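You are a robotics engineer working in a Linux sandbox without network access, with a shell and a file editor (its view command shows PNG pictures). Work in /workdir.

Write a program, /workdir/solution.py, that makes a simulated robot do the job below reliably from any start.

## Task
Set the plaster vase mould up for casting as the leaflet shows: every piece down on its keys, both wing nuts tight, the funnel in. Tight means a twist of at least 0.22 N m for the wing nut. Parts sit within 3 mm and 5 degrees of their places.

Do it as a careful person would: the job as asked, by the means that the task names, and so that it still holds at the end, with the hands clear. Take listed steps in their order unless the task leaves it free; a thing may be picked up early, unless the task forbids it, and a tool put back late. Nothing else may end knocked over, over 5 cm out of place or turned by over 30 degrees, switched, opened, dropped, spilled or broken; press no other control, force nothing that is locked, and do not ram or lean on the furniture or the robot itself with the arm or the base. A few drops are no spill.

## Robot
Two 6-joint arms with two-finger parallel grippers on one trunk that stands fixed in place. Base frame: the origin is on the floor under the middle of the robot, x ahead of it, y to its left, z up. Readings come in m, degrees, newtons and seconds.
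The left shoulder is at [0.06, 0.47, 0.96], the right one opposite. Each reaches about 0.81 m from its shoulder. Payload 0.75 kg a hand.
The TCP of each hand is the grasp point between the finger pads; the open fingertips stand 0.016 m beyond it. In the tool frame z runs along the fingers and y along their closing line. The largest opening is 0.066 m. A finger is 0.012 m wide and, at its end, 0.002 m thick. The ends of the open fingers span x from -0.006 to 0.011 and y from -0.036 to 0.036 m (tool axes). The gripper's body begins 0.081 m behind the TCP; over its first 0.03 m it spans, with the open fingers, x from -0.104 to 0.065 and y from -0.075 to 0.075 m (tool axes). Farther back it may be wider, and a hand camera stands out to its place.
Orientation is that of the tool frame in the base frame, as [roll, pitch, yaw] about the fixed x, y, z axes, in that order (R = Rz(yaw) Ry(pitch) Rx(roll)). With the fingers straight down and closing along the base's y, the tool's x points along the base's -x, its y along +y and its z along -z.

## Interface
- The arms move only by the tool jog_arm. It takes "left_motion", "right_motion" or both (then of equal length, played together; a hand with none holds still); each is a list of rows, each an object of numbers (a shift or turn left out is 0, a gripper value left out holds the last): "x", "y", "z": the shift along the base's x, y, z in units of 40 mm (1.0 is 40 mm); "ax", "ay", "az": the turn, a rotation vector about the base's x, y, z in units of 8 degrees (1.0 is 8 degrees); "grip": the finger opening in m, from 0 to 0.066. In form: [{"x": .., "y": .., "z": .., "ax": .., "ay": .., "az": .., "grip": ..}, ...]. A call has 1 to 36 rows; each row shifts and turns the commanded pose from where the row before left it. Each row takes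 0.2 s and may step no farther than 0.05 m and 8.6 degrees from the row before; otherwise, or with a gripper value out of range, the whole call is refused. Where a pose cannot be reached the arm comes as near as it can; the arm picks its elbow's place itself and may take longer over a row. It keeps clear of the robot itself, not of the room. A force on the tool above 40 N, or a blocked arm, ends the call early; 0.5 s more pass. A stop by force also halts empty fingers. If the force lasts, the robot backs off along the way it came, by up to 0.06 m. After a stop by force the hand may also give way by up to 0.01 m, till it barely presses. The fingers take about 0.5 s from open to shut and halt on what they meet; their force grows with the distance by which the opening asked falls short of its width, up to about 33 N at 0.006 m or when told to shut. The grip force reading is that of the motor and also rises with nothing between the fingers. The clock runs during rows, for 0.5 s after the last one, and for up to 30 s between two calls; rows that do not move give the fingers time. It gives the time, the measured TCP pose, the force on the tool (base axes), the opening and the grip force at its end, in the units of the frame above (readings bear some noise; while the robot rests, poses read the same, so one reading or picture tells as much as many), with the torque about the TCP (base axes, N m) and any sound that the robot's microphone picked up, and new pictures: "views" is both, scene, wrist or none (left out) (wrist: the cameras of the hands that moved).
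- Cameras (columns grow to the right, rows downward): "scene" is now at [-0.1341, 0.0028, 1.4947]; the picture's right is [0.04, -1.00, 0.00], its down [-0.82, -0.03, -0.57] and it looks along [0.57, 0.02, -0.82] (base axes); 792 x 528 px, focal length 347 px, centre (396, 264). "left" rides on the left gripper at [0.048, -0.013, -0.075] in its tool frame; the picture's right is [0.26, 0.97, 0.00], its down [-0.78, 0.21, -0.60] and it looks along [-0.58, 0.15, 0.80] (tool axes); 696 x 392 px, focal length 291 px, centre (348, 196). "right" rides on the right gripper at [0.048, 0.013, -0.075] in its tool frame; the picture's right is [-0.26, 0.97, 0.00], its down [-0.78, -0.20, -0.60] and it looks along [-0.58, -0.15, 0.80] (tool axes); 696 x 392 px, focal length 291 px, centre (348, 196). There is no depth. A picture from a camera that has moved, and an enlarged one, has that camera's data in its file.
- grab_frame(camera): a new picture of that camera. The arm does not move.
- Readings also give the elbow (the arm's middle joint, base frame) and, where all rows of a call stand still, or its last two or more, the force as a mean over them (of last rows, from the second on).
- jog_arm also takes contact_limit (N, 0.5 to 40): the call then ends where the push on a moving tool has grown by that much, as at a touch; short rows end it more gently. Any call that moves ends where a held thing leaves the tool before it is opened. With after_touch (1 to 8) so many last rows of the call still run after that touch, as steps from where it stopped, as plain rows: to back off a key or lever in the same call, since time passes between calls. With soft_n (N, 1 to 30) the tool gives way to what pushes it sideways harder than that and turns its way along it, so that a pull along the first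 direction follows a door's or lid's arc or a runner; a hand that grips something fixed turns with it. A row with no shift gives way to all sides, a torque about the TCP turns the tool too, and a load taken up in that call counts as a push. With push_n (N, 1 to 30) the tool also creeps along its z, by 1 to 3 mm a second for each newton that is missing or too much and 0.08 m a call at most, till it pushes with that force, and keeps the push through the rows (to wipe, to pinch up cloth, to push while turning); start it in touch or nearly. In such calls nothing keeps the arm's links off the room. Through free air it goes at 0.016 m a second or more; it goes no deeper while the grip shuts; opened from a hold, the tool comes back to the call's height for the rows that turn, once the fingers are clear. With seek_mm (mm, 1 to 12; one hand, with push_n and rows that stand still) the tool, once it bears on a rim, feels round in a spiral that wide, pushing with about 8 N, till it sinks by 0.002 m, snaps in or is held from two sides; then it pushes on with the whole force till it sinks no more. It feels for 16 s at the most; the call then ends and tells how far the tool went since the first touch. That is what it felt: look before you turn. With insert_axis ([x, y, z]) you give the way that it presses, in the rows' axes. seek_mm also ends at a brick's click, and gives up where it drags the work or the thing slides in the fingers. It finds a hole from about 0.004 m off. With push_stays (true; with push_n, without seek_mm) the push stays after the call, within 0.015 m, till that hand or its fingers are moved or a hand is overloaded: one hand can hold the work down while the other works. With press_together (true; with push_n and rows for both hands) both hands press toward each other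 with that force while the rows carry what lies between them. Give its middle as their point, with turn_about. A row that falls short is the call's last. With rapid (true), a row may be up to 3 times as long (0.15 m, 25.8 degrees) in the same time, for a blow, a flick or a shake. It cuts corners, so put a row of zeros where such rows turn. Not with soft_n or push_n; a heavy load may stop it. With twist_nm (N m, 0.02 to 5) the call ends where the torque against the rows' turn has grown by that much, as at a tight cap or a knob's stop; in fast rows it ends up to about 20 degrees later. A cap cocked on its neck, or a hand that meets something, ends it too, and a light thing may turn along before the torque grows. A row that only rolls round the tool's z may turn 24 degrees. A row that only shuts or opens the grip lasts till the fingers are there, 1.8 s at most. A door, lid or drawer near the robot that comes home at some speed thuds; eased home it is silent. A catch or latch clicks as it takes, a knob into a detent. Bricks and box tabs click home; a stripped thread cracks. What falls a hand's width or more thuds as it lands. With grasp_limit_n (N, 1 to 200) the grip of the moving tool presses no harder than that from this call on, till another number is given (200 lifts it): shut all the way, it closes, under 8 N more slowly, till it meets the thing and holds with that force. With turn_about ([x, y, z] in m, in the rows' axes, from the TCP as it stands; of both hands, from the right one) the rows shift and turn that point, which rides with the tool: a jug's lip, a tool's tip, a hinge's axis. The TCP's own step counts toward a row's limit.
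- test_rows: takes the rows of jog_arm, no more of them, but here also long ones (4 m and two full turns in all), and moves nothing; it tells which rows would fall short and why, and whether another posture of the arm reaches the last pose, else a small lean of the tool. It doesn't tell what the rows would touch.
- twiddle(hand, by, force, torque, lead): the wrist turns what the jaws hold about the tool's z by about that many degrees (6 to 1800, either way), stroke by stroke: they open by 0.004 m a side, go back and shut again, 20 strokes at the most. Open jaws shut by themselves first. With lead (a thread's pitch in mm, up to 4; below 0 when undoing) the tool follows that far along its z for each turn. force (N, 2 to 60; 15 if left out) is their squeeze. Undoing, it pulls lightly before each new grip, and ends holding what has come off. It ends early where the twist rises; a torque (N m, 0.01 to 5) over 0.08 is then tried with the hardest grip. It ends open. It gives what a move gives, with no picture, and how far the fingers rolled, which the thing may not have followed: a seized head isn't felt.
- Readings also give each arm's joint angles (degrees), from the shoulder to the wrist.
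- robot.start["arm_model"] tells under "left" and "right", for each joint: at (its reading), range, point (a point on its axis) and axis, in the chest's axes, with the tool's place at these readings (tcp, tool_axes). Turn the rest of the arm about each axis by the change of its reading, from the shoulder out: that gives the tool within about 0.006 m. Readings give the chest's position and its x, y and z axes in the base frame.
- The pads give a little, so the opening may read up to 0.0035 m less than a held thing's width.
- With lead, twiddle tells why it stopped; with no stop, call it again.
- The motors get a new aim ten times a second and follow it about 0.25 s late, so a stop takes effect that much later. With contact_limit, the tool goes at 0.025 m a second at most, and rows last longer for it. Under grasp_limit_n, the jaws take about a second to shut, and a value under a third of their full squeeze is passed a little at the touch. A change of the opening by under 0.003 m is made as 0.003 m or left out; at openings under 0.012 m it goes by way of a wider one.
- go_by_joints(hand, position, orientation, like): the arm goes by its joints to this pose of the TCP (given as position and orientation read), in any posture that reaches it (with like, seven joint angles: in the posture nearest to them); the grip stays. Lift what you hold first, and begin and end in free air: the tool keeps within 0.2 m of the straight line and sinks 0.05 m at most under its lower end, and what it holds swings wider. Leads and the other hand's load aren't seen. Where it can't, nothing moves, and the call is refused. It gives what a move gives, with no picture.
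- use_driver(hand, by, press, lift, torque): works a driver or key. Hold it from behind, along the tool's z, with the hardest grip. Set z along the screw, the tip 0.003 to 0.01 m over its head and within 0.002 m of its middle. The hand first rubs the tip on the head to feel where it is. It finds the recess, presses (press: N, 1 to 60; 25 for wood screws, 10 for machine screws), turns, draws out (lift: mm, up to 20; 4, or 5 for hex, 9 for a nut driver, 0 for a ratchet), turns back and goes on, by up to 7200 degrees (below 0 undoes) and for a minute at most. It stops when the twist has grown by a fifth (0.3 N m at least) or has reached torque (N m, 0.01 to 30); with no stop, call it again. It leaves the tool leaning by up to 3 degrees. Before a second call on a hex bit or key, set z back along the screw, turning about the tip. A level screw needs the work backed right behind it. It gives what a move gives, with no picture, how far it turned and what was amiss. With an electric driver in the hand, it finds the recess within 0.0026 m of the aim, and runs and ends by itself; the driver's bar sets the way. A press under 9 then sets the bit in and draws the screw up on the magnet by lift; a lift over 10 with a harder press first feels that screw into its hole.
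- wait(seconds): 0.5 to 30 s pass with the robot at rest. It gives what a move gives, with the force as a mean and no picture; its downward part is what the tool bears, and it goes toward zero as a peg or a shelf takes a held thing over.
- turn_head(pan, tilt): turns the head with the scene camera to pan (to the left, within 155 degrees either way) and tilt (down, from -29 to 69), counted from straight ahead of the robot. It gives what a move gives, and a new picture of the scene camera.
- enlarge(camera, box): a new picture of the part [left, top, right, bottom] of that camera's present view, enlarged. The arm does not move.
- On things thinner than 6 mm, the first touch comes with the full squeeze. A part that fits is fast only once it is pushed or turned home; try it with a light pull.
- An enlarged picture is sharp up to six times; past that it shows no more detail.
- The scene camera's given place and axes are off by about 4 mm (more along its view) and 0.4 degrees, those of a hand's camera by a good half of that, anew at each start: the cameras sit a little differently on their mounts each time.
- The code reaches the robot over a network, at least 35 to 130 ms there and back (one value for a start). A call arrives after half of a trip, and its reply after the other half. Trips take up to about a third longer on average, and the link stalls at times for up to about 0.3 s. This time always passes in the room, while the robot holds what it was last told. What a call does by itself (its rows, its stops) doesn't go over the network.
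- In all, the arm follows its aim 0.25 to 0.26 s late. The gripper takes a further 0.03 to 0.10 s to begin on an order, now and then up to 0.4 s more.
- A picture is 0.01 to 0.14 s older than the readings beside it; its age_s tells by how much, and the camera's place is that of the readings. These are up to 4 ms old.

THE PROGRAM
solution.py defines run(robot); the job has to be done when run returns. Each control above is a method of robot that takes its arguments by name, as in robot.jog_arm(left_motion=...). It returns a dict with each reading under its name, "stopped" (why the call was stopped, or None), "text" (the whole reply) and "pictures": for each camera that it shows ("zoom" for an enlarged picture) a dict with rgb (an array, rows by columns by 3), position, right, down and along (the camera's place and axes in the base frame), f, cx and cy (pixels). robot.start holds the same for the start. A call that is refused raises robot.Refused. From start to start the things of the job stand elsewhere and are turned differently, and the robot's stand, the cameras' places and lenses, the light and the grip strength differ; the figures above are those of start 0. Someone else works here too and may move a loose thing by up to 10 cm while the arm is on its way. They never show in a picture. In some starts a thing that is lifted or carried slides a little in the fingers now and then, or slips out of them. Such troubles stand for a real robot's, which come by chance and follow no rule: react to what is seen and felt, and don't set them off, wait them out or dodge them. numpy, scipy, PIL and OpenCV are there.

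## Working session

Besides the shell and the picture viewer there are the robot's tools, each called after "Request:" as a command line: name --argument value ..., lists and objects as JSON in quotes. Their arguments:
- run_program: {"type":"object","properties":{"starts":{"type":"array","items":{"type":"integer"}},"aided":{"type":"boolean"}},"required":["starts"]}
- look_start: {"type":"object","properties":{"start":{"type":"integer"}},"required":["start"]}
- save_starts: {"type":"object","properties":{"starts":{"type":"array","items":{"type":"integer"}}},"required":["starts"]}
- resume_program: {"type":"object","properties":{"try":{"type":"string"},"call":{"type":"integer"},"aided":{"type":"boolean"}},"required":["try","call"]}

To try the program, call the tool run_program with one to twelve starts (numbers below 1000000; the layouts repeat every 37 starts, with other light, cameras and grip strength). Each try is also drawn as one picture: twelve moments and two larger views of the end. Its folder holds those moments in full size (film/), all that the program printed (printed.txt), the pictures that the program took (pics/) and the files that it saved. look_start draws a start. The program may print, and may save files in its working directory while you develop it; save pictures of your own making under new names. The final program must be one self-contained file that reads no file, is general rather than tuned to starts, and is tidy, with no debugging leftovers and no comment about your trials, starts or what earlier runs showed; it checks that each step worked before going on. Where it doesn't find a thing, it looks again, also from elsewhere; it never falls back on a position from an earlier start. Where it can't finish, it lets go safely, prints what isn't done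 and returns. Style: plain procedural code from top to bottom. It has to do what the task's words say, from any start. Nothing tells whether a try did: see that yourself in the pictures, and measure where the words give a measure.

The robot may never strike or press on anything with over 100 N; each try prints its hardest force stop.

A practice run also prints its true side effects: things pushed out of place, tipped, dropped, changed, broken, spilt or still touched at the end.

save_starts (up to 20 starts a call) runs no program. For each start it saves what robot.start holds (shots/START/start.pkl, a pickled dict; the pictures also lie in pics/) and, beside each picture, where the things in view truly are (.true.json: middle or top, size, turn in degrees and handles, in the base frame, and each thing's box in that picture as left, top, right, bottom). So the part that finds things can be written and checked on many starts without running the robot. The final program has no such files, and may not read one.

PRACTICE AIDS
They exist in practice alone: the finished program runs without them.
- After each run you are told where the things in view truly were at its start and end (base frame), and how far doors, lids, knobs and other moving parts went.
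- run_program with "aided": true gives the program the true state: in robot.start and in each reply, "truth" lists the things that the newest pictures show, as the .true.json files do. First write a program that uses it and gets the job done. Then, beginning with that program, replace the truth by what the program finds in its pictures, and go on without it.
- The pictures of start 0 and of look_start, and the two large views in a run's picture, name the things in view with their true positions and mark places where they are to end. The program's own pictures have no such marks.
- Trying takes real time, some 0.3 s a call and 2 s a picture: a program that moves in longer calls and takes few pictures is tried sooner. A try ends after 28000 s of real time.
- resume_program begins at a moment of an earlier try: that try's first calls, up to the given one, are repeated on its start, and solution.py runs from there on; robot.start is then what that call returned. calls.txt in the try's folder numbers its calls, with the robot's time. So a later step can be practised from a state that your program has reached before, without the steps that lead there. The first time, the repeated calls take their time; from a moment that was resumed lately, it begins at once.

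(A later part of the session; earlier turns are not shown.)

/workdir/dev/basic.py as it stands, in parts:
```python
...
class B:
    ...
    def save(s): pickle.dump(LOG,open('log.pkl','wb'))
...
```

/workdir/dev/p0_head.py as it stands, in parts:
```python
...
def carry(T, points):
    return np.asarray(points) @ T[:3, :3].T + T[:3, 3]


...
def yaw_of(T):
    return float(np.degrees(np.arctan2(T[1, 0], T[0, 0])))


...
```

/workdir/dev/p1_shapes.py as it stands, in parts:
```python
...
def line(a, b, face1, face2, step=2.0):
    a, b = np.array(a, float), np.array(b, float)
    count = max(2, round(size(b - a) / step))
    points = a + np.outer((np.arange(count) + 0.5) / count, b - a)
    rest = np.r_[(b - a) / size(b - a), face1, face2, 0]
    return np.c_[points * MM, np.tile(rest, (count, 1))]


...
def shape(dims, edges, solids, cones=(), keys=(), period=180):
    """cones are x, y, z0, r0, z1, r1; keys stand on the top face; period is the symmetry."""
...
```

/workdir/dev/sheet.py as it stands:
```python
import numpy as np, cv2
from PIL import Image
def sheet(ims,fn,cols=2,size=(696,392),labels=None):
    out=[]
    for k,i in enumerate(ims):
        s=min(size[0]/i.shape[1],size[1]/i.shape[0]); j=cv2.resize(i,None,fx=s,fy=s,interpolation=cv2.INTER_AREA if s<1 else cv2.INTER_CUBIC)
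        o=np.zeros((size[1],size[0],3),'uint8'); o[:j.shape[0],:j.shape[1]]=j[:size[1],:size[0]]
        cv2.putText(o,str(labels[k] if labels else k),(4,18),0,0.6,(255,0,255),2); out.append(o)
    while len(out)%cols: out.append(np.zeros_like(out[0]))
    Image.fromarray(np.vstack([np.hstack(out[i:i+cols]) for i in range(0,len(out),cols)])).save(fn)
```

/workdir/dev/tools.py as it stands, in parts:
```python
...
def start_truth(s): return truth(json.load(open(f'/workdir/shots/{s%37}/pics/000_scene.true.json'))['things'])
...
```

```bash
cd /workdir/dev; cat p0_head.py p1_shapes.py
```

```text
"""Sets the plaster vase mould up for casting: foot, halves, top, bar, wing nuts, funnel."""
import itertools

import cv2
import numpy as np
from scipy.spatial import ConvexHull
from scipy.spatial.transform import Rotation

MM = 0.001
X, Y, Z = np.eye(3)


# ---------------------------------------------------------------- poses

def pose(at=(0, 0, 0), turn=(0, 0, 0)):
    """A 4 x 4 pose from a position and a rotation vector in degrees."""
    T = np.eye(4)
    T[:3, :3] = cv2.Rodrigues(np.radians(np.array(turn, float)))[0]
    T[:3, 3] = at
    return T


def flat(x, y, z, yaw=0.0):
    return pose((x, y, z), (0, 0, yaw))


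def inv(T):
    back = np.eye(4)
    back[:3, :3] = T[:3, :3].T
    back[:3, 3] = -T[:3, :3].T @ T[:3, 3]
    return back


def carry(T, points):
    return np.asarray(points) @ T[:3, :3].T + T[:3, 3]


def size(v):
    return float(np.linalg.norm(v))


def yaw_of(T):
    return float(np.degrees(np.arctan2(T[1, 0], T[0, 0])))


def tilt_of(T):
    return float(np.degrees(np.arccos(np.clip(T[2, 2], -1, 1))))


def wrap(angle, period=360.0):
    return (angle + period / 2) % period - period / 2


def gap(goal, now):
    """Shift (m) and turn (degrees), in the outer axes, that take one pose to another."""
    turn = Rotation.from_matrix(goal[:3, :3] @ now[:3, :3].T).as_rotvec(degrees=True)
    return goal[:3, 3] - now[:3, 3], turn


def nudged(T, shift=(0, 0, 0), turn=(0, 0, 0)):
    """The pose shifted, and turned about its own origin, in the outer axes."""
    new = pose(T[:3, 3] + shift, turn)
    new[:3, :3] = new[:3, :3] @ T[:3, :3]
    return new


def raised(T, height):
    return nudged(T, (0, 0, height))


# ---------------------------------------------------------------- shapes (drawn in mm)
# An edge sample is a row: point, tangent, the normals of its two faces, 1 if it is a hollow edge.

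def line(a, b, face1, face2, step=2.0):
    a, b = np.array(a, float), np.array(b, float)
    count = max(2, round(size(b - a) / step))
    points = a + np.outer((np.arange(count) + 0.5) / count, b - a)
    rest = np.r_[(b - a) / size(b - a), face1, face2, 0]
    return np.c_[points * MM, np.tile(rest, (count, 1))]


def arc(x, y, z, radius, face=1, wall=1, slope=0.0, hollow=0, span=360, step=2.0):
    """A level circle between a flat face (up or down) and a wall (outward or inward)."""
    count = max(8, round(np.radians(span) * radius / step))
    a = np.radians(span) * ((np.arange(count) + 0.5) / count - 0.5)
    c, s, o = np.cos(a), np.sin(a), np.zeros(count)
    return np.c_[(x + radius * c) * MM, (y + radius * s) * MM, o + z * MM, -s, c, o,
                 o, o, o + face, wall * c, wall * s, o + slope, o + hollow]


def block(length, width, height, notch=(0, 0)):
    """Edges of a block; notch gives the radii of a cavity in its -x face, below and above."""
    a, b, edges = length / 2, width / 2, []
    for z, face, radius in ((0, -Z, notch[0]), (height, Z, notch[1])):
        edges.append(line((a, -b, z), (a, b, z), face, X))
        for s in (-1, 1):
            edges.append(line((-a, s * b, z), (a, s * b, z), face, s * Y))
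            edges.append(line((-a, s * radius, z), (-a, s * b, z), face, -X))
    for sx, sy in itertools.product((-1, 1), repeat=2):
        edges.append(line((sx * a, sy * b, 0), (sx * a, sy * b, height), sx * X, sy * Y))
    return edges


def box(xs, ys, zs):
    return np.array(list(itertools.product(xs, ys, zs)), float)


def drum(x, y, z0, r0, z1, r1):
    a = np.radians(np.arange(0, 360, 45))
    return np.vstack([np.c_[x + r * np.cos(a), y + r * np.sin(a), 0 * a + z]
                      for z, r in ((z0, r0), (z1, r1))])


def solid(corners):
    """The planes of the convex body round these corners."""
    planes = ConvexHull(np.array(corners, float) * MM).equations
    return planes[np.unique(planes.round(6), axis=0, return_index=True)[1]]


def shape(dims, edges, solids, cones=(), keys=(), period=180):
    """cones are x, y, z0, r0, z1, r1; keys stand on the top face; period is the symmetry."""
    edges, cones, top = list(edges), list(cones), dims[2]
    for x, y in keys:
        edges += [arc(x, y, top + KEY_HEIGHT, KEY_TIP, slope=0.37),
                  arc(x, y, top, KEY_ROOT, slope=0.37, hollow=1)]
        cones.append((x, y, top, KEY_ROOT, top + KEY_HEIGHT, KEY_TIP))
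    return {"dims": np.array(dims) * MM, "edges": np.vstack(edges), "period": period,
            "cones": np.array(cones, float).reshape(-1, 6) * MM,
            "solids": [solid(s) for s in solids]}


def slab(dims, extra=(), notch=(0, 0), solids=(), **more):
    body = box((-dims[0] / 2, dims[0] / 2), (-dims[1] / 2, dims[1] / 2), (0, dims[2]))
    return shape(dims, block(*dims, notch) + list(extra), [body] + list(solids), **more)


def half(notch, keys):
    return slab((56, 56, 36), [arc(-28, 0, 36, notch[1], wall=-1, span=180)], notch,
                keys=keys, period=360)


def wing_nut():
    edges = [arc(0, 0, HUB_TOP, 8.55, step=0.8), arc(0, 0, HUB_TOP, 4.4, wall=-1, step=0.5),
             arc(0, 0, 0, 9, face=-1, step=1.2)]
    solids = [drum(0, 0, 0, 8.8, HUB_TOP - 0.3, 8.8)]
    for s in (-1, 1):
        rim = [np.array([s * r, 0, z])
               for r, z in ((9, 2.3), (14, 3), (20, 14), (19, 19.9), (14, 19.9), (8.8, 11.4))]
        faces = [s * np.cross(b - a, Y) / size(b - a) * -1 for a, b in zip(rim, rim[1:])]
        for k, face in enumerate(faces):
            edges += [line(rim[k] + 1.9 * side, rim[k + 1] + 1.9 * side, face, side, 1.0)
                      for side in (Y, -Y)]
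            if k:
                edges.append(line(rim[k] - 1.6 * Y, rim[k] + 1.6 * Y, faces[k - 1], face, 1.0))
        solids.append([p + 1.9 * side for p in rim for side in (Y, -Y)])
    return shape((40, 18, 20), edges, solids, [(0, 0, 0.5, 9, HUB_TOP - 0.5, 9)])


def funnel():
    edges = [arc(0, 0, 52, 25, step=1.5), arc(0, 0, 52, 23, wall=-1, slope=0.6, step=1.5),
             arc(0, 0, 0, 6.8, face=-1, slope=-0.6, step=1.0)]
    return shape((50, 50, 52), edges,
                 [np.vstack([drum(0, 0, 21, 12, 42, 25), drum(0, 0, 43, 25, 51.7, 25)]),
                  drum(0, 0, 3, 8.7, 21, 8.7)],
                 [(0, 0, 3, 8.8, 20, 8.8), (0, 0, 22, 12.4, 42, 25), (0, 0, 42, 25, 52, 25)], period=1)


def gripper(opening):
    """The fingers' edges, and the bodies of fingers, rail, wrist and cameras, in the tool frame."""
    edges, solids = [], []
    for s in (-1, 1):
        mirror, out = np.array([1, s, 1]), np.array([0, opening / MM / 2, 0])
        a, b, c, d, e = ((np.array(p) + out) * mirror for p in FINGER_EDGES)
        edges += [line(a, (b[0], a[1], a[2]), -s * Y, Z, 0.5), line(a, c, -s * Y, -X), line(d, e, s * Y, X)]
        solids.append((np.vstack([box((-2, 10), (-0.5, 4), [16.5]), box((-27, 25), (5, 30), [-45]),
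                                  box((-30, 30), (7, 32), [-68])]) + out) * mirror)
    solids += [box((-26, 26), (-77, 77), (-108, -78)), box((-40, 35), (-30, 30), (-230, -95)),
               np.vstack([box([-104], (-23, 23), [-94]), box([-60], (-23, 23), [-112]),
                          box((-115, -40), (-23, 23), [-135]), box([-115], (-23, 23), [-115])])]
    return shape((0, 0, 0), edges, solids)


KEY_ROOT, KEY_TIP, KEY_HEIGHT = 5.45, 3.55, 5.6
ROD_X, ROD_TOP, HUB_TOP = 76, 148, 10.9
FINGER_EDGES = [(-0.6, -0.6, 15), (7.5, -0.6, 15), (-13.9, 3.1, -22), (8.7, 2.8, 15), (16.4, 17.9, -22)]
SHAPES = {
    "base": slab((200, 110, 12), [arc(x, 0, ROD_TOP, 3.05, slope=1, step=0.7) for x in (-ROD_X, ROD_X)],
                 solids=[drum(x, 0, 12, 3.7, ROD_TOP - 1, 3.7) for x in (-ROD_X, ROD_X)],
                 cones=[(x, 0, low, r, high, r) for x in (-ROD_X, ROD_X)
                        for low, high, r in ((14, 116, 3.7), (120, ROD_TOP - 2, 3.95))],
                 keys=[(-40, 0), (40, 0)]),
    "foot": slab((112, 56, 18), keys=itertools.product((-45, 45), (-17, 17))),
    "blue": half((12, 19.8), [(3, -18), (3, 18)]),
    "pink": half((20, 9.4), [(17, -9.5), (17, 9.5)]),
    "top": slab((112, 56, 16), [arc(0, 0, 16, 9.5, wall=-1, step=1)]),
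    "bar": slab((184, 36, 12), [arc(x, 0, 12, r, wall=-1, step=1)
                                for x, r in ((-ROD_X, 4.9), (0, 9.5), (ROD_X, 4.9))]),
    "nut": wing_nut(),
    "funnel": funnel(),
    "board": slab((800, 320, 10), [arc(200, 0, 26, 15, step=1), arc(200, 0, 26, 8, wall=-1, step=1)],
                  solids=[drum(200, 0, 10, 15, 25.7, 15)], cones=[(200, 0, 10, 15, 26, 15)], period=360),
}
```

```bash
cd /workdir/dev; cat p2_fit.py p3_arm.py tools.py basic.py; cat ../solution.py
```

```text
# ---------------------------------------------------------------- fitting shapes to pictures
# A view rides on a rig (a hand or the head); poses maps the names of rigs and things to poses.

def camera_pose(picture):
    T = np.eye(4)
    axes = np.array([picture[k] for k in ("right", "down", "along")], float).T
    u, _, vt = np.linalg.svd(axes)
    T[:3, :3], T[:3, 3] = u @ vt, picture["position"]
    return T


def make_view(picture, rig, mount):
    return {"rig": rig, "mount": mount, "f": picture["f"], "blurs": {},
            "centre": np.array([picture["cx"], picture["cy"]]) - 0.5,
            "rgb": np.asarray(picture["rgb"], np.float32)[..., :3]}


def blurred(view, step):
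    if step not in view["blurs"]:
        view["blurs"][step] = cv2.GaussianBlur(view["rgb"], (0, 0), 0.8 * step)
    return view["blurs"][step]


def project(view, camera, points):
    """Pixels and depths of points."""
    q = (points - camera[:3, 3]) @ camera[:3, :3]
    depth = np.maximum(q[..., 2], 1e-3)
    return view["centre"] + view["f"] * q[..., :2] / depth[..., None], depth


def sample(image, pixels):
    pixels = pixels.astype(np.float32)
    return cv2.remap(image, pixels[..., 0], pixels[..., 1], cv2.INTER_LINEAR,
                     borderMode=cv2.BORDER_REPLICATE)


def within(view, pixels, margin=3):
    height, width = view["rgb"].shape[:2]
    return np.all((pixels >= margin) & (pixels <= (width - 1 - margin, height - 1 - margin)), axis=-1)


def hidden(points, eye, solids):
    """Which points lie behind one of the solids, given as (planes, pose)."""
    behind = np.zeros(len(points), bool)
    for planes, T in solids:
        back = inv(T)
        near = carry(back, points) @ planes[:, :3].T + planes[:, 3] + 0.2 * MM
        rate = planes[:, :3] @ carry(back, eye) + planes[:, 3] + 0.2 * MM - near
        cross = -near / np.where(np.abs(rate) < 1e-12, 1e-12, rate)
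        enter = np.where(rate < 0, cross, 0).max(axis=1)
        leave = np.where(rate >= 0, cross, 1).min(axis=1)
        behind |= np.maximum(enter, 0) < np.minimum(leave, 1)
    return behind


def outline(form, eye):
    """Points and tangents of the edges that face an eye, all in the thing's own frame."""
    edges = form["edges"]
    sight = eye - edges[:, :3]
    sight /= np.linalg.norm(sight, axis=1)[:, None]
    one, two = (np.sum(sight * edges[:, k:k + 3], axis=1) for k in (6, 9))
    low, high = np.minimum(one, two), np.maximum(one, two)
    shown = np.where(edges[:, 12] > 0, low > 0.05, high > 0.05)
    rows = [edges[shown, :6]]
    for x, y, z0, r0, z1, r1 in form["cones"]:
        spread = (r0 + (r1 - r0) / (z1 - z0) * (eye[2] - z0)) / np.hypot(eye[0] - x, eye[1] - y)
        if abs(spread) < 0.95:
            for side in (-1, 1):
                a = np.arctan2(eye[1] - y, eye[0] - x) + side * np.arccos(spread)
                ends = [np.array([x + r * np.cos(a), y + r * np.sin(a), z]) / MM
                        for z, r in ((z0, r0), (z1, r1))]
                rows.append(line(*ends, Z, Z)[:, :6])
    rows = np.vstack(rows)
    return rows[:, :3], rows[:, 3:]


def visible_edges(view, poses, name, forms):
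    """The thing's edge samples that a view shows: own points, pixels, picture normals, depths."""
    camera, T = poses[view["rig"]] @ view["mount"], poses[name]
    own, tangents = outline(forms[name], carry(inv(T), camera[:3, 3]))
    points = carry(T, own)
    pixels, depth = project(view, camera, points)
    along = project(view, camera, points + 1e-4 * tangents @ T[:3, :3].T)[0] - pixels
    length = np.linalg.norm(along, axis=1)
    keep = within(view, pixels) & (depth > 0.015) & (length * depth / view["f"] > 2e-5)
    keep[keep] = ~hidden(points[keep], camera[:3, 3], solids_of(poses, forms))
    normals = along[keep, ::-1] * (-1, 1) / length[keep, None]
    return own[keep], pixels[keep], normals, depth[keep]


def solids_of(poses, forms):
    return [(planes, poses[name]) for name, form in forms.items() if name in poses
            for planes in form["solids"]]


def edges_across(view, pixels, normals, spread):
    """Offsets and strengths of the picture's edges along each sample's normal."""
    step = int(np.clip(np.median(spread) / 2.5, 1, 4))
    count = int(np.clip(3 * spread.max() / step + 2, 4, 30))
    offsets = step * np.arange(-count, count + 1.0)
    grid = pixels[:, None] + offsets[:, None] * normals[:, None]
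    along = normals[:, None, ::-1] * (1, -1)
    colours = sum(sample(blurred(view, step), grid + k * step * along) for k in (-1.5, 0, 1.5)) / 3
    change = (colours[:, 2:] - colours[:, :-2]) / 2
    grey = change.mean(axis=2, keepdims=True)
    slope = np.linalg.norm(grey + 2 * (change - grey), axis=2)
    before, peak, after = slope[:, :-2], slope[:, 1:-1], slope[:, 2:]
    fine = 0.5 * (before - after) / np.minimum(before - 2 * peak + after, -1e-6)
    strength = np.where((peak >= before) & (peak > after), peak ** 2 / (peak ** 2 + 64), 0)
    return offsets[2:-2] + step * np.clip(fine, -0.5, 0.5), strength


def fit(links, poses, forms, free, spreads=(2.0, 1.2, 0.7, 0.4, 0.25)):
    """Moves the free poses till the edges of each (view, thing) link lie on the picture's.

    free maps a name to (expected pose, its slack in mm and degrees about the outer axes).
    Gives for each link the share of its samples that lie on an edge, and their number.
    """
    column = {name: 6 * k for k, name in enumerate(free)}
    support = [(0.0, 0)] * len(links)
    for spread_mm in spreads:
        traces = []
        for k, (view, name) in enumerate(links):
            own, pixels, normals, depth = visible_edges(view, poses, name, forms)
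            support[k] = (0.0, 0)
            if len(own) >= 4:
                spread = np.maximum(spread_mm * MM * view["f"] / depth, 0.8)
                traces.append((k, own, pixels, normals, spread,
                               *edges_across(view, pixels, normals, spread)))
        for _ in range(3):
            H, g = np.zeros((6 * len(free),) * 2), np.zeros(6 * len(free))
            for name, (expected, slack) in free.items():
                shift, turn = gap(expected, poses[name])
                weight = 1 / np.r_[np.array(slack[:3]) * MM, np.radians(slack[3:])] ** 2
                span = np.arange(6) + column[name]
                H[span, span] += weight
                g[span] += weight * np.r_[shift, np.radians(turn)]
            for k, own, pixels, normals, spread, offsets, strength in traces:
                view, name = links[k]
                camera, points = poses[view["rig"]] @ view["mount"], carry(poses[name], own)
                now, depth = project(view, camera, points)
                miss = offsets - np.sum((now - pixels) * normals, axis=1)[:, None]
                pull = strength * np.exp(-0.5 * (miss / spread[:, None]) ** 2)
                total = pull.sum(axis=1)
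                support[k] = (float(np.mean(pull.max(axis=1) > 0.15)), len(own))
                error = np.sum(pull * miss, axis=1) / (total + 1e-9)
                weight = total / (total + 0.2) / (1.0 + spread ** 2)
                inward = np.c_[normals * view["f"], -np.sum(normals * (now - view["centre"]), axis=1)]
                rate = inward / depth[:, None] @ camera[:3, :3].T
                J = np.zeros((len(own), len(g)))
                for key, sign in ((name, 1), (view["rig"], -1)):
                    if key in free:
                        lever = np.cross(points - poses[key][:3, 3], rate)
                        J[:, column[key]:column[key] + 6] += sign * np.c_[rate, lever]
                H += J.T @ (J * weight[:, None])
                g += J.T @ (weight * error)
            step = np.linalg.solve(H, g)
            for name, c in column.items():
                poses[name] = nudged(poses[name], step[c:c + 3], np.degrees(step[c + 3:c + 6]))
    fit.cov = np.linalg.inv(H)
    return support


def edge_maps(rgb, bins=8):
    """For each of some directions, how clearly an edge runs across it at each pixel."""
    smooth = cv2.GaussianBlur(rgb, (0, 0), 0.7)
    smooth = 2 * smooth - smooth.mean(axis=2, keepdims=True)
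    gx, gy = (cv2.Sobel(smooth, cv2.CV_32F, *d) / 8 for d in ((1, 0), (0, 1)))
    xx, xy, yy = (np.einsum("ijk,ijk->ij", a, b) for a, b in ((gx, gx), (gx, gy), (gy, gy)))
    maps = []
    for a in np.arange(bins) * np.pi / bins:
        across = (xx - yy) * np.float32(np.cos(2 * a)) + xy * np.float32(2 * np.sin(2 * a))
        maps.append(across / (xx + yy + 100))
    return np.array(maps)


def votes(maps, pixels, normals, low, high):
    """Mean edge match of the samples for each whole shift from low up to high (column, row)."""
    bins, height, width = maps.shape
    total = np.zeros((high[1] - low[1], high[0] - low[0]), np.float32)
    which = np.round(np.arctan2(normals[:, 1], normals[:, 0]) * bins / np.pi).astype(int) % bins
    for (u, v), k in zip(np.round(pixels).astype(int) + low, which):
        u0, v0 = max(u, 0), max(v, 0)
        u1, v1 = min(u + total.shape[1], width), min(v + total.shape[0], height)
        if u1 > u0 and v1 > v0:
            total[v0 - v:v1 - v, u0 - u:u1 - u] += maps[k, v0:v1, u0:u1]
    return total / max(len(pixels), 1)


def peaks(score, count, apart):
    """The (value, column, row) of the highest separate peaks."""
    score, found = score.copy(), []
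    for _ in range(count):
        _, value, _, (u, v) = cv2.minMaxLoc(score)
        found.append((value, u, v))
        cv2.circle(score, (u, v), apart, -1.0, -1)
    return found


def likely_shifts(view, poses, names, forms, reach_mm, count=3):
    """Shifts across the view (m, outer axes) that bring the things' edges onto the picture's."""
    camera = poses[view["rig"]] @ view["mount"]
    seen = [visible_edges(view, poses, name, forms) for name in names]
    pixels, normals, depth = (np.concatenate([s[k] for s in seen]) for k in (1, 2, 3))
    if len(pixels) < 12:
        return []
    per_mm = view["f"] * MM / np.median(depth)
    cell_mm = np.clip(np.ptp(pixels, axis=0).max() / per_mm / 60, 0.6, 1.3)
    scale = min(1.0, 1 / (per_mm * cell_mm))
    maps = edge_maps(cv2.resize(view["rgb"], None, fx=scale, fy=scale, interpolation=cv2.INTER_AREA))
    maps = np.array([cv2.GaussianBlur(m, (0, 0), 1.0) for m in maps])
    reach = int(reach_mm * per_mm * scale) + 2
    score = votes(maps, (pixels + 0.5) * scale - 0.5, normals, (-reach, -reach), (reach + 1, reach + 1))
    return [camera[:3, :2] @ (np.array([u, v]) - reach) * MM / (scale * per_mm)
            for _, u, v in peaks(score, count, 4)]


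# ---------------------------------------------------------------- the arms' kinematics

JOINTS = [0, 1, 3, 4, 5, 6]


def read_pose(reply, hand):
    T = pose(reply[hand + "_position"])
    T[:3, :3] = Rotation.from_euler("xyz", reply[hand + "_orientation"], degrees=True).as_matrix()
    return T


def arm_chain(start, hand):
    """Joint axes, link lengths and the like, from the robot's own arm model."""
    model, chest = start["arm_model"][hand], np.array(start["chest position"])
    points = np.array(model["point"])[JOINTS] + chest
    tool = read_pose(start, hand)
    tool[:3, 3] = model["tcp"] + chest
    return {"points": points, "axes": np.array(model["axis"])[JOINTS], "tool": tool,
            "at": np.array(model["at"])[JOINTS], "range": np.array(model["range"])[JOINTS],
            "shoulder": points[1], "hand": size(tool[:3, 3] - points[4]),
            "reach": size(points[2] - points[1]) + size(points[4] - points[2])}


def forward(chain, angles):
    """The tool's pose at these joint angles, and its shift (m) and turn for a degree of each."""
    T, axes, points = np.eye(4), [], []
    for point, axis, change in zip(chain["points"], chain["axes"], angles - chain["at"]):
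        axes.append(T[:3, :3] @ axis)
        points.append(carry(T, point))
        T = T @ pose(point, axis * change) @ pose(-point)
    T = T @ chain["tool"]
    return T, np.c_[np.radians(np.cross(axes, T[:3, 3] - np.array(points))), axes].T


def solve_joints(chain, goal, angles):
    for _ in range(12):
        T, J = forward(chain, angles)
        step = np.linalg.lstsq(J, np.concatenate(gap(goal, T)), rcond=1e-7)[0]
        angles = angles + step * min(1.0, 20 / (np.abs(step).max() + 1e-9))
        if np.abs(step).max() < 1e-3:
            break
    return angles

import sys,json,pickle,glob,time
sys.path.insert(0,'/workdir/dev')
from sheet import sheet
from PIL import Image
for _f in sorted(glob.glob('/workdir/dev/p[0-9]_*.py')): exec(compile(open(_f).read(),_f,'exec'))
np.set_printoptions(precision=4,suppress=True,linewidth=170)
def loadpic(path):
    c=json.load(open(path+'.json')); c['rgb']=np.array(Image.open(path+'.png').convert('RGB')); return c
def overlay(view,poses,names,forms,scale=1):
    im=cv2.resize(view['rgb'],None,fx=scale,fy=scale,interpolation=cv2.INTER_CUBIC).clip(0,255).astype('uint8')
    for n in names:
        own,px,nr,d=visible_edges(view,poses,n,forms)
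        for p in px: cv2.circle(im,tuple(((p+.5)*scale*16-8).astype(int)),12,(255,0,0),-1,cv2.LINE_AA,4)
    return im
def tpose(t):
    return flat(t['centre'][0],t['centre'][1],t['foot_top_z'][0],t['yaw'])
KIND={'mould clamp base':'base','white mould foot':'foot','blue mould half':'blue','pink mould half':'pink','yellow mould top':'top','wooden clamp bar':'bar','green slip funnel':'funnel','wing nut':'nut','mould ware board':'board'}
def truth(things):
    P={}
    for t in things:
        k=KIND.get(t['name'])
        if k is None: continue
        if k in('blue','pink','nut'): k+='2' if k+'1' in P else '1'
        P[k]=tpose(t)
    return P
def start_truth(s): return truth(json.load(open(f'/workdir/shots/{s%37}/pics/000_scene.true.json'))['things'])
def read_pose(r,h):
    T=np.eye(4); T[:3,:3]=Rotation.from_euler('xyz',r[h+'_orientation'],degrees=True).as_matrix(); T[:3,3]=r[h+'_position']; return T
import numpy as np, pickle
from scipy.spatial.transform import Rotation as Ro
def R_of(o): return Ro.from_euler('xyz',o,degrees=True).as_matrix()
def Rv(v): return Ro.from_rotvec(v,degrees=True).as_matrix()
def down(yaw,tilt=0): return Rv([0,0,yaw])@np.diag([-1.,1,-1])@Rv([0,tilt,0])
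LOG=[]
class B:
    def __init__(s,robot):
        s.robot=robot; st=robot.start; s.last=st
        s.cmd={h:[np.array(st[h+'_position']),R_of(st[h+'_orientation'])] for h in('left','right')}
    def go(s,h,p,R=None,views='none',grip=None,step=0.03,**kw):
        p0,R0=s.cmd[h]
        if R is None: R=R0
        d=np.array(p)-p0; w=Ro.from_matrix(R@R0.T).as_rotvec(degrees=True)
        n=int(min(36,max(2,np.ceil(np.linalg.norm(d)/step),np.ceil(np.linalg.norm(w)/8))))
        row=dict(zip(['x','y','z','ax','ay','az'],map(float,list(d/n/0.04)+list(w/n/8))))
        if grip is not None: row['grip']=grip
        r=s.robot.jog_arm(**{h+'_motion':[row]*n},views=views,**kw)
        s.cmd[h]=[np.array(p),R]; s.last=r
        print(h,np.round(p,4),r[h+'_position'],r[h+'_orientation'],r[h+'_joint angles'],r['stopped'],r[h+'_ft_force'],r[h+'_width'],r[h+'_grasp_force'])
        LOG.append(('go',h,np.array(p),R,{k:v for k,v in r.items() if k!='pictures'}))
        return r
    def pic(s,cam,box=None):
        r=s.robot.grab_frame(camera=cam) if box is None else s.robot.enlarge(camera=cam,box=box)
        p=list(r['pictures'].values())[0]
        LOG.append(('pic',cam,p,{k:v for k,v in s.last.items() if k!='pictures'}))
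        return p
    def zoom(s,p,half):
        c=s.robot.start['pictures']['scene']; d=np.array(p)-np.array(c['position'])
        z=d@np.array(c['along']); u=c['cx']+c['f']*(d@np.array(c['right']))/z; v=c['cy']+c['f']*(d@np.array(c['down']))/z
        hw=c['f']*half/z
        return s.pic('scene',[int(u-1.5*hw),int(v-hw),int(u+1.5*hw),int(v+hw)])
    def save(s): pickle.dump(LOG,open('log.pkl','wb'))
def shot(b,h,target,zoom):
    r=b.last; Rh=R_of(r[h+'_orientation']); p=np.array(r[h+'_position'])
    s=b.robot.start; c=s['pictures'][h]; R0=R_of(s[h+'_orientation']); p0=np.array(s[h+'_position'])
    Rc=Rh@R0.T@np.array([c['right'],c['down'],c['along']]).T; pc=p+Rh@R0.T@(np.array(c['position'])-p0)
    q=(np.array(target)-pc)@Rc; u=348+c['f']*q[0]/q[2]; v=196+c['f']*q[1]/q[2]
    w,hh=int(348/zoom),int(196/zoom); u=int(np.clip(u,w,696-w)); v=int(np.clip(v,hh,392-hh))
    return b.pic(h,[u-w,v-hh,u+w,v+hh])
def above(b,h,t,yaw,height,ahead=0.0,tilt=0):
    R=down(yaw,tilt); p=np.array(t)+[0,0,height]+down(yaw)[:,0]*ahead
    return b.go(h,p,R)
import numpy as np, pickle
from scipy.spatial.transform import Rotation as Ro
def R_of(o): return Ro.from_euler('xyz',o,degrees=True).as_matrix()
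def Rv(v): return Ro.from_rotvec(v,degrees=True).as_matrix()
def down(yaw,tilt=0): return Rv([0,0,yaw])@np.diag([-1.,1,-1])@Rv([0,tilt,0])
LOG=[]
class B:
    def __init__(s,robot):
        s.robot=robot; st=robot.start; s.last=st
        s.cmd={h:[np.array(st[h+'_position']),R_of(st[h+'_orientation'])] for h in('left','right')}
    def go(s,h,p,R=None,views='none',grip=None,step=0.03,**kw):
        p0,R0=s.cmd[h]
        if R is None: R=R0
        d=np.array(p)-p0; w=Ro.from_matrix(R@R0.T).as_rotvec(degrees=True)
        n=int(min(36,max(2,np.ceil(np.linalg.norm(d)/step),np.ceil(np.linalg.norm(w)/8))))
        row=dict(zip(['x','y','z','ax','ay','az'],map(float,list(d/n/0.04)+list(w/n/8))))
        if grip is not None: row['grip']=grip
        r=s.robot.jog_arm(**{h+'_motion':[row]*n},views=views,**kw)
        s.cmd[h]=[np.array(p),R]; s.last=r
        print(h,np.round(p,4),r[h+'_position'],r[h+'_orientation'],r[h+'_joint angles'],r['stopped'],r[h+'_ft_force'],r[h+'_width'],r[h+'_grasp_force'])
        LOG.append(('go',h,np.array(p),R,{k:v for k,v in r.items() if k!='pictures'}))
        return r
    def pic(s,cam,box=None):
        r=s.robot.grab_frame(camera=cam) if box is None else s.robot.enlarge(camera=cam,box=box)
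        p=list(r['pictures'].values())[0]
        LOG.append(('pic',cam,p,{k:v for k,v in s.last.items() if k!='pictures'}))
        return p
    def zoom(s,p,half):
        c=s.robot.start['pictures']['scene']; d=np.array(p)-np.array(c['position'])
        z=d@np.array(c['along']); u=c['cx']+c['f']*(d@np.array(c['right']))/z; v=c['cy']+c['f']*(d@np.array(c['down']))/z
        hw=c['f']*half/z
        return s.pic('scene',[int(u-1.5*hw),int(v-hw),int(u+1.5*hw),int(v+hw)])
    def save(s): pickle.dump(LOG,open('log.pkl','wb'))
def shot(b,h,target,zoom):
    r=b.last; Rh=R_of(r[h+'_orientation']); p=np.array(r[h+'_position'])
    s=b.robot.start; c=s['pictures'][h]; R0=R_of(s[h+'_orientation']); p0=np.array(s[h+'_position'])
    Rc=Rh@R0.T@np.array([c['right'],c['down'],c['along']]).T; pc=p+Rh@R0.T@(np.array(c['position'])-p0)
    q=(np.array(target)-pc)@Rc; u=348+c['f']*q[0]/q[2]; v=196+c['f']*q[1]/q[2]
    w,hh=int(348/zoom),int(196/zoom); u=int(np.clip(u,w,696-w)); v=int(np.clip(v,hh,392-hh))
    return b.pic(h,[u-w,v-hh,u+w,v+hh])
def above(b,h,t,yaw,height,ahead=0.0,tilt=0):
    R=down(yaw,tilt); p=np.array(t)+[0,0,height]+down(yaw)[:,0]*ahead
    return b.go(h,p,R)
def run(robot):
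    b=B(robot)
    b.go('left',[0.3,0.42,1.0],down(0))
    nut=[0.337,-0.111,0.77]; fun=[0.578,-0.129,0.786]
    for yaw in(-80,-37,10,53,100,143):
        above(b,'right',nut,yaw,0.05,0.01); shot(b,'right',nut,3)
    for yaw in(53,10,-37):
        above(b,'right',nut,yaw,0.035,0.17,-5); shot(b,'right',nut,6)
    b.go('right',[0.36,-0.2,0.9],down(0))
    for yaw,ah in((0,0.16),(30,0.16),(20,0.09)):
        above(b,'right',fun,yaw,0.04,ah,-8); shot(b,'right',fun,3)
    b.go('right',[0.36,-0.2,0.9],down(0))
    top=[0.377,-0.235,0.77]
    for yaw in(21,80):
        above(b,'right',top,yaw,0.06,0.03); shot(b,'right',top,1.4)
    b.go('right',[0.3,-0.4,0.95],down(0))
    LOG.append(('mark','left'))
    for t,yaws,z in(([.39,.28,.775],(-90,-30),1.4),([.49,.26,.785],(-90,-30,30),2),([.49,.36,.785],(-60,0,60),2),([.336,.045,.77],(-100,-70),1.2)):
        for yaw in yaws:
            above(b,'left',t,yaw,0.07,0.03); shot(b,'left',t,z)
    b.go('left',[0.40,0.1,0.95],down(0))
    for yaw in(-60,-20,20):
        above(b,'left',[.53,.156,.9],yaw,0.05,0.06); b.pic('left'); shot(b,'left',[.53,.156,.89],3)
    LOG.append(('mark','roll'))
    p=np.array([.43,.27,.90])
    for yaw in(-120,-90,-60,-30,0,30,60,90,120,90,60,30,0,-30,-60,-90):
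        b.go('left',p,down(yaw)); b.pic('left')
    LOG.append(('mark','steps'))
    p=np.array([.44,.27,.86])
    for ax in range(3):
        for d in(1,1,1,1,2,2,-1,-1,-1,-1,-2,-2):
            p[ax]+=d*.001; b.go('left',p,down(-90)); b.pic('left')
    b.save()
```

```bash
cd /workdir; ls runs/005_start0 | head; head -c 3000 runs/005_start0/printed.txt; python3 -c "
import pickle
s=pickle.load(open('shots/0/start.pkl','rb'))
for k,v in s.items():
    if k not in('pictures',): print(k,':',v)
"; cat shots/0/pics/000_scene.true.json | head -c 5000
```

```text
calls.txt
film
film.png
log.pkl
pics
printed.txt
solution.py
left [0.3  0.42 1.  ] [0.3029, 0.4199, 1.0044] [-179.4, 0.1, -179.9] [11.2, -20.0, 0.0, 121.2, 0.6, 78.7, 11.1] None [2.4, -0.6, 0.3] 0.066 0.1
right [ 0.3353 -0.1012  0.82  ] [0.333, -0.1029, 0.8253] [179.6, 0.6, 100.4] [53.7, 30.9, 0.0, 91.7, -0.8, 57.5, 133.6] None [1.0, 1.7, 1.1] 0.066 0.0
right [ 0.329 -0.105  0.82 ] [0.3284, -0.1083, 0.8163] [-179.4, 0.7, 142.6] [53.7, 31.0, 0.0, 93.6, -0.7, 56.0, 91.6] None [1.8, 1.7, -0.9] 0.066 0.1
right [ 0.3272 -0.1127  0.82  ] [0.3237, -0.1161, 0.8126] [-179.6, -0.6, -170.0] [53.2, 30.1, 0.0, 96.1, 0.3, 54.5, 43.0] None [1.3, 2.5, -1.2] 0.066 0.0
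right [ 0.331 -0.119  0.82 ] [0.3279, -0.1217, 0.8133] [179.2, -1.0, -127.0] [52.1, 29.9, 0.0, 96.3, 1.0, 54.9, -1.5] None [2.7, 3.2, -1.1] 0.066 0.0
right [ 0.3387 -0.1208  0.82  ] [0.333, -0.1249, 0.8182] [178.0, -0.4, -80.1] [51.2, 29.9, 0.0, 95.3, 1.2, 56.7, -49.4] None [-2.4, -1.7, -0.7] 0.066 0.0
right [ 0.345 -0.117  0.82 ] [0.3407, -0.1205, 0.8205] [178.2, 0.6, -37.4] [51.0, 30.9, 0.0, 92.8, 0.6, 58.1, -91.9] None [0.5, -0.3, 1.0] 0.066 0.0
right [ 0.2347 -0.2468  0.805 ] [0.2332, -0.2492, 0.8069] [178.9, 4.2, -126.8] [51.0, 6.6, 0.0, 138.3, 2.4, 31.1, -4.3] None [3.4, 1.9, -1.9] 0.066 0.0
right [ 0.1696 -0.1405  0.805 ] [0.2279, -0.2441, 0.8069] [179.0, 4.5, -129.6] [52.8, 6.5, 0.0, 138.4, 1.6, 30.7, 1.0] None [2.0, 1.1, -1.3] 0.066 0.2
right [ 0.2012 -0.0087  0.805 ] [0.2581, -0.1144, 0.807] [179.8, 4.9, -176.7] [62.9, 24.1, 0.0, 108.6, -5.8, 44.7, 63.5] None [-1.5, -4.0, 0.8] 0.066 0.0
right [ 0.36 -0.2   0.9 ] [0.4154, -0.3031, 0.8977] [175.7, 0.2, -139.8] [23.0, 14.1, 0.0, 103.7, 4.7, 63.4, -19.4] None [-2.3, -0.7, -1.2] 0.066 0.1
right [ 0.418 -0.129  0.826] [0.4733, -0.2333, 0.8259] [-179.5, 6.3, -139.3] [29.5, 30.4, 0.0, 92.8, 1.0, 50.5, -11.9] None [-3.4, -2.6, -0.2] 0.066 0.1
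right [ 0.4394 -0.209   0.826 ] [0.497, -0.3112, 0.8199] [-180.0, 6.9, -109.6] [17.6, 30.4, 0.0, 94.3, 7.0, 51.4, -57.0] None [2.8, 0.6, -1.9] 0.066 0.0
right [ 0.4934 -0.1598  0.826 ] [0.5481, -0.2618, 0.8249] [-179.7, 6.8, -119.4] [21.6, 40.4, 0.0, 74.6, 4.6, 59.6, -41.1] None [-5.0, -3.1, 0.7] 0.066 0.1
right [ 0.36 -0.2   0.9 ] [0.4215, -0.3017, 0.8962] [175.6, 0.7, -139.7] [22.8, 15.0, 0.0, 102.7, 4.9, 63.1, -19.9] None [4.3, 1.9, -1.2] 0.066 0.0
right [ 0.349  -0.2458  0.83  ] [0.409, -0.346, 0.8367] [175.5, 1.3, -118.9] [17.3, 17.6, 0.0, 112.3, 5.2, 52.5, -47.2] None [0.6, 1.3, 1.4] 0.066 0.1
right [ 0.3718 -0.2645  0.83  ] [0.426, -0.3642, 0.8323] [175.0, 1.7, -60.0] [15.9, 21.3, 0.0, 107.2, 0.5, 56.8, -104.5] None [-3.7, -1.0, 0.2] 0.066 0.1
right [ 0.3  -0.4   0.95] [0.3612, -0.4994, 0.9514] [175.5, 0.8, -139.4] [-7.9, -4.7, 0.0, 116.9, 3.8, 70.8, -49.9] None [3.6, -0.4, -0.2] 0.066 0.0
left [0.39  0.31  0.845] [0.3851, 0.3137, 0.8488] [-178.2, 0.5, 90.4] [25.0, 14.3, 0.0, 114.5, 1.5, 52.7, -65.6] None [-2.5, 1.3, 0.5] 0.066 0.0
left [0.364 0.295 0.845] [0.3639, 0.2961, 0.8442] [-179.1, -0.6, 149.7] [29.3, 12.8, 0.0, 117.8, 1.1, 50.0, -1.7] None [3.4, -1.9, -1stopped : None
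text : time_s: 0.0
left_position: [0.3758, 0.181, 0.9947]
left_orientation: [179.3, -0.7, 179.8]
left_ft_force: [0.1, -0.2, -0.4]
left_moment: [0.01, -0.01, 0.0]
left_width: 0.066
left_grasp_force: 0.0
left_joint angles: [42.5, 14.8, 0.0, 83.0, 0.0, 83.2, 42.2]
left_elbow: [0.1591, 0.3799, 1.2349]
right_position: [0.2646, -0.1155, 1.0828]
right_orientation: [-179.2, -0.4, -179.8]
right_ft_force: [-1.1, -1.4, -0.4]
right_moment: [0.06, 0.01, -0.03]
right_width: 0.066
right_grasp_force: 0.0
right_joint angles: [60.0, 10.9, 0.0, 71.6, 0.0, 98.5, 59.7]
right_elbow: [0.118, -0.3699, 1.2432]
chest position: [0.0, 0.0001, 0.96]
chest axes: [[1.0, 0.0, 0.0], [0.0, 1.0, 0.0], [0.0, 0.0, 1.0]]
head pan, tilt: [2.2, 54.9]
time_s : 0.0
left_position : [0.3758, 0.181, 0.9947]
left_orientation : [179.3, -0.7, 179.8]
left_ft_force : [0.1, -0.2, -0.4]
left_moment : [0.01, -0.01, 0.0]
left_width : 0.066
left_grasp_force : 0.0
left_joint angles : [42.5, 14.8, 0.0, 83.0, 0.0, 83.2, 42.2]
left_elbow : [0.1591, 0.3799, 1.2349]
right_position : [0.2646, -0.1155, 1.0828]
right_orientation : [-179.2, -0.4, -179.8]
right_ft_force : [-1.1, -1.4, -0.4]
right_moment : [0.06, 0.01, -0.03]
right_width : 0.066
right_grasp_force : 0.0
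right_joint angles : [60.0, 10.9, 0.0, 71.6, 0.0, 98.5, 59.7]
right_elbow : [0.118, -0.3699, 1.2432]
chest position : [0.0, 0.0001, 0.96]
chest axes : [[1.0, 0.0, 0.0], [0.0, 1.0, 0.0], [0.0, 0.0, 1.0]]
head pan, tilt : [2.2, 54.9]
arm_model : {'left': {'at': [42.46, 14.76, 0.0, 82.99, 0.02, 83.25, 42.24], 'range': [[-175.0, 175.0], [-104.0, 70.0], [0.0, 0.0], [2.0, 178.0], [-175.0, 175.0], [-105.0, 126.0], [-175.0, 175.0]], 'point': [[0.06, 0.47, -0.048], [0.06, 0.47, 0.0], [0.06, 0.47, 0.0], [0.1589, 0.3795, 0.2749], [0.3051, 0.2457, 0.2479], [0.3782, 0.1788, 0.2344], [0.3768, 0.1801, 0.1297]], 'axis': [[0.0, 0.0, -1.0], [0.6751, 0.7378, 0.0], [0.0, 0.0, 0.0], [0.6751, 0.7378, 0.0], [-0.731, 0.6689, 0.1349], [0.675, 0.7378, -0.0003], [0.0131, -0.0116, 0.9998]], 'slides': [False, False, False, False, False, False, False], 'tcp': [0.3757, 0.1812, 0.0347], 'tool_axes': [[-0.9999, 0.0029, 0.0123], [0.0031, 0.9999, 0.0116], [-0.0123, 0.0116, -0.9999]]}, 'right': {'at': [60.0, 10.92, 0.0, 71.58, 0.01, 98.47, 59.73], 'range': [[-175.0, 175.0], [-104.0, 70.0], [0.0, 0.0], [2.0, 178.0], [-175.0, 175.0], [-105.0, 126.0], [-175.0, 175.0]], 'point': [[0.06, -0.47, -0.0481], [0.06, -0.47, 0.0], [0.06, -0.47, 0.0], [0.1176, -0.3702, 0.2833], [0.2168, -0.1984, 0.3094], [0.2663, -0.1126, 0.3225], [0.2654, -0.1141, 0.2178]], 'axis': [[0.0, 0.0, 1.0], [-0.8661, 0.4999, 0.0], [0.0, 0.0, 0.0], [-0.8661, 0.4999, 0.0], [0.4956, 0.8586, 0.1306], [-0.8661, 0.4999, 0.0001], [-0.0085, -0.0145, -0.9999]], 'slides': [False, False, False, False, False, False, False], 'tcp': [0.2647, -0.1155, 0.1228], 'tool_axes': [[-1.0, -0.0039, 0.0077], [-0.004, 0.9999, -0.0144], [-0.0077, -0.0145, -0.9999]]}}
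{"time_s": 0.0, "things": [{"name": "mould clamp base", "centre": [0.53, 0.08, 0.834], "size": [0.2, 0.11, 0.148], "yaw": -90.0, "tilt": 0, "foot_top_z": [0.76, 0.908], "box": [340, 180, 414, 236]}, {"name": "white mould foot", "centre": [0.39, 0.28, 0.772], "size": [0.112, 0.056, 0.024], "yaw": -90.0, "tilt": 0, "foot_top_z": [0.76, 0.783], "box": [273, 244, 321, 266]}, {"name": "blue mould half", "centre": [0.49, 0.26, 0.781], "size": [0.056, 0.056, 0.042], "yaw": -90.0, "tilt": 0, "foot_top_z": [0.76, 0.801], "box": [298, 212, 324, 236]}, {"name": "blue mould half", "centre": [0.59, 0.36, 0.781], "size": [0.056, 0.056, 0.042], "yaw": 0.0, "tilt": 0, "foot_top_z": [0.76, 0.801], "box": [270, 185, 296, 208]}, {"name": "pink mould half", "centre": [0.59, 0.26, 0.781], "size": [0.056, 0.056, 0.042], "yaw": 90.0, "tilt": 0, "foot_top_z": [0.76, 0.801], "box": [305, 187, 329, 210]}, {"name": "pink mould half", "centre": [0.49, 0.36, 0.781], "size": [0.056, 0.056, 0.042], "yaw": 0.0, "tilt": 0, "foot_top_z": [0.76, 0.801], "box": [261, 210, 289, 235]}, {"name": "yellow mould top", "centre": [0.377, -0.235, 0.768], "size": [0.112, 0.056, 0.016], "yaw": -159.0, "tilt": 0, "foot_top_z": [0.76, 0.776], "box": [476, 246, 518, 289]}, {"name": "wooden clamp bar", "centre": [0.336, 0.045, 0.766], "size": [0.184, 0.036, 0.012], "yaw": -101.0, "tilt": 0, "foot_top_z": [0.76, 0.772], "box": [349, 263, 424, 291]}, {"name": "green slip funnel", "centre": [0.578, -0.129, 0.786], "size": [0.05, 0.05, 0.052], "yaw": -4.0, "tilt": 0, "foot_top_z": [0.76, 0.812], "box": [444, 192, 462, 211]}, {"name": "wing nut", "centre": [0.598, -0.072, 0.77], "size": [0.04, 0.018, 0.02], "yaw": 29.0, "tilt": 0, "foot_top_z": [0.76, 0.78], "box": [428, 195, 435, 207]}, {"name": "wing nut", "centre": [0.337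, -0.111, 0.77], "size": [0.04, 0.018, 0.02], "yaw": -37.0, "tilt": 0, "foot_top_z": [0.76, 0.78], "box": [444, 270, 454, 283]}, {"name": "mould ware board", "centre": [0.49, 0.08, 0.763], "size": [0.8, 0.32, 0.026], "yaw": -90.0, "tilt": 0, "foot_top_z": [0.75, 0.776], "box": [216, 186, 532, 287]}, {"name": "mould leaflet", "centre": [0.759, 0.063, 0.883], "size": [0.42, 0.193, 0.265], "yaw": -90.0, "tilt": 0, "foot_top_z": [0.75, 1.015], "box": [311, 76, 466, 192]}]}
```

View /workdir/start0/pics/000_scene.png

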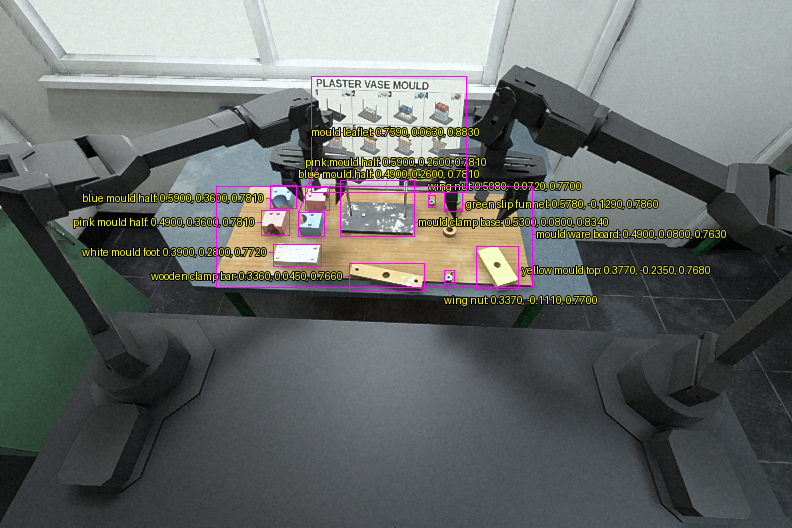

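```bash
cd /workdir; cat > /tmp/lay.py <<'E'
exec(open('/workdir/dev/tools.py').read())
import matplotlib; matplotlib.use('Agg'); import matplotlib.pyplot as plt
fig,ax=plt.subplots(4,3,figsize=(18,14))
for s,a in zip(range(12),ax.flat):
    P=start_truth(s)
    for n,T in P.items():
        k=n.rstrip('12'); d=SHAPES[k]['dims']/2
        c=carry(T,np.array([[1,1,0],[1,-1,0],[-1,-1,0],[-1,1,0],[1,1,0]])*d)
        a.plot(-c[:,1],c[:,0],c={'blue':'b','pink':'m','top':'y','funnel':'g','bar':'brown','board':'orange'}.get(k,'k'))
        if k in('blue','pink'):
            c=carry(T,[[0,0,0],[.028,0,0]]); a.plot(-c[:,1],c[:,0],'r')
    r=carry(P['board'],[.2,0,0]); a.add_patch(plt.Circle((-r[1],r[0]),.015,color='orange'))
    for y in(.47,-.47): a.add_patch(plt.Circle((y,.06),.59,fill=False,ls=':'))
    a.set_xlim(-.55,.55); a.set_ylim(.2,.72); a.set_aspect(1); a.set_title(f"{s} base {P['base'][:2,3].round(3)} {yaw_of(P['base']):.0f}")
plt.tight_layout(); plt.savefig('/tmp/lay.png',dpi=80)
E
python3 /tmp/lay.py
```

```text
Traceback (most recent call last):
  File "/tmp/lay.py", line 2, in <module>
    import matplotlib; matplotlib.use('Agg'); import matplotlib.pyplot as plt
    ^^^^^^^^^^^^^^^^^
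ModuleNotFoundError: No module named 'matplotlib'
```

View /tmp/lay.png

```text
The path /tmp/lay.png does not exist. Please provide a valid path.
```

```bash
cd /workdir; cat >> dev/tools.py <<'E'
def plan_view(P,title='',extra=()):
    im=np.full((330,620,3),255,'uint8'); px=lambda p:(int(310-p[1]*600),int(330-(p[0]-.18)*600))
    for n,T in list(P.items())+list(extra):
        k=n.rstrip('12*')
        if k not in SHAPES: continue
        d=SHAPES[k]['dims']/2
        c=carry(T,np.array([[1,1,0],[1,-1,0],[-1,-1,0],[-1,1,0]])*d)
        col=(255,0,0) if n.endswith('*') else {'blue':(0,0,255),'pink':(255,0,255),'top':(200,200,0),'funnel':(0,160,0),'bar':(140,70,0),'board':(255,170,0)}.get(k,(0,0,0))
        cv2.polylines(im,[np.array([px(p) for p in c])],True,col,1,cv2.LINE_AA)
        if k in('blue','pink'):
            c=carry(T,[[0,0,0],[.028,0,0]]); cv2.line(im,px(c[0]),px(c[1]),(255,0,0))
        if k=='board': cv2.circle(im,px(carry(T,[.2,0,0])),9,col)
    for y in(.47,-.47): cv2.circle(im,px((.06,y)),int(.59*600),(180,180,180))
    cv2.putText(im,title,(5,15),0,.5,(0,0,0)); return im
def grid(ims,cols,path):
    h=max(i.shape[0] for i in ims); w=max(i.shape[1] for i in ims)
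    out=np.zeros((h*((len(ims)+cols-1)//cols),w*cols,3),'uint8')
    for k,i in enumerate(ims): out[k//cols*h:k//cols*h+i.shape[0],k%cols*w:k%cols*w+i.shape[1]]=i
    Image.fromarray(out).save(path)
E
cat > /tmp/lay.py <<'E'
exec(open('/workdir/dev/tools.py').read())
grid([plan_view(start_truth(s),f"{s} base {start_truth(s)['base'][:2,3].round(3)} {yaw_of(start_truth(s)['base']):.0f}") for s in range(12)],3,'/tmp/lay.png')
E
python3 /tmp/lay.py
```

```text
(no output)
```

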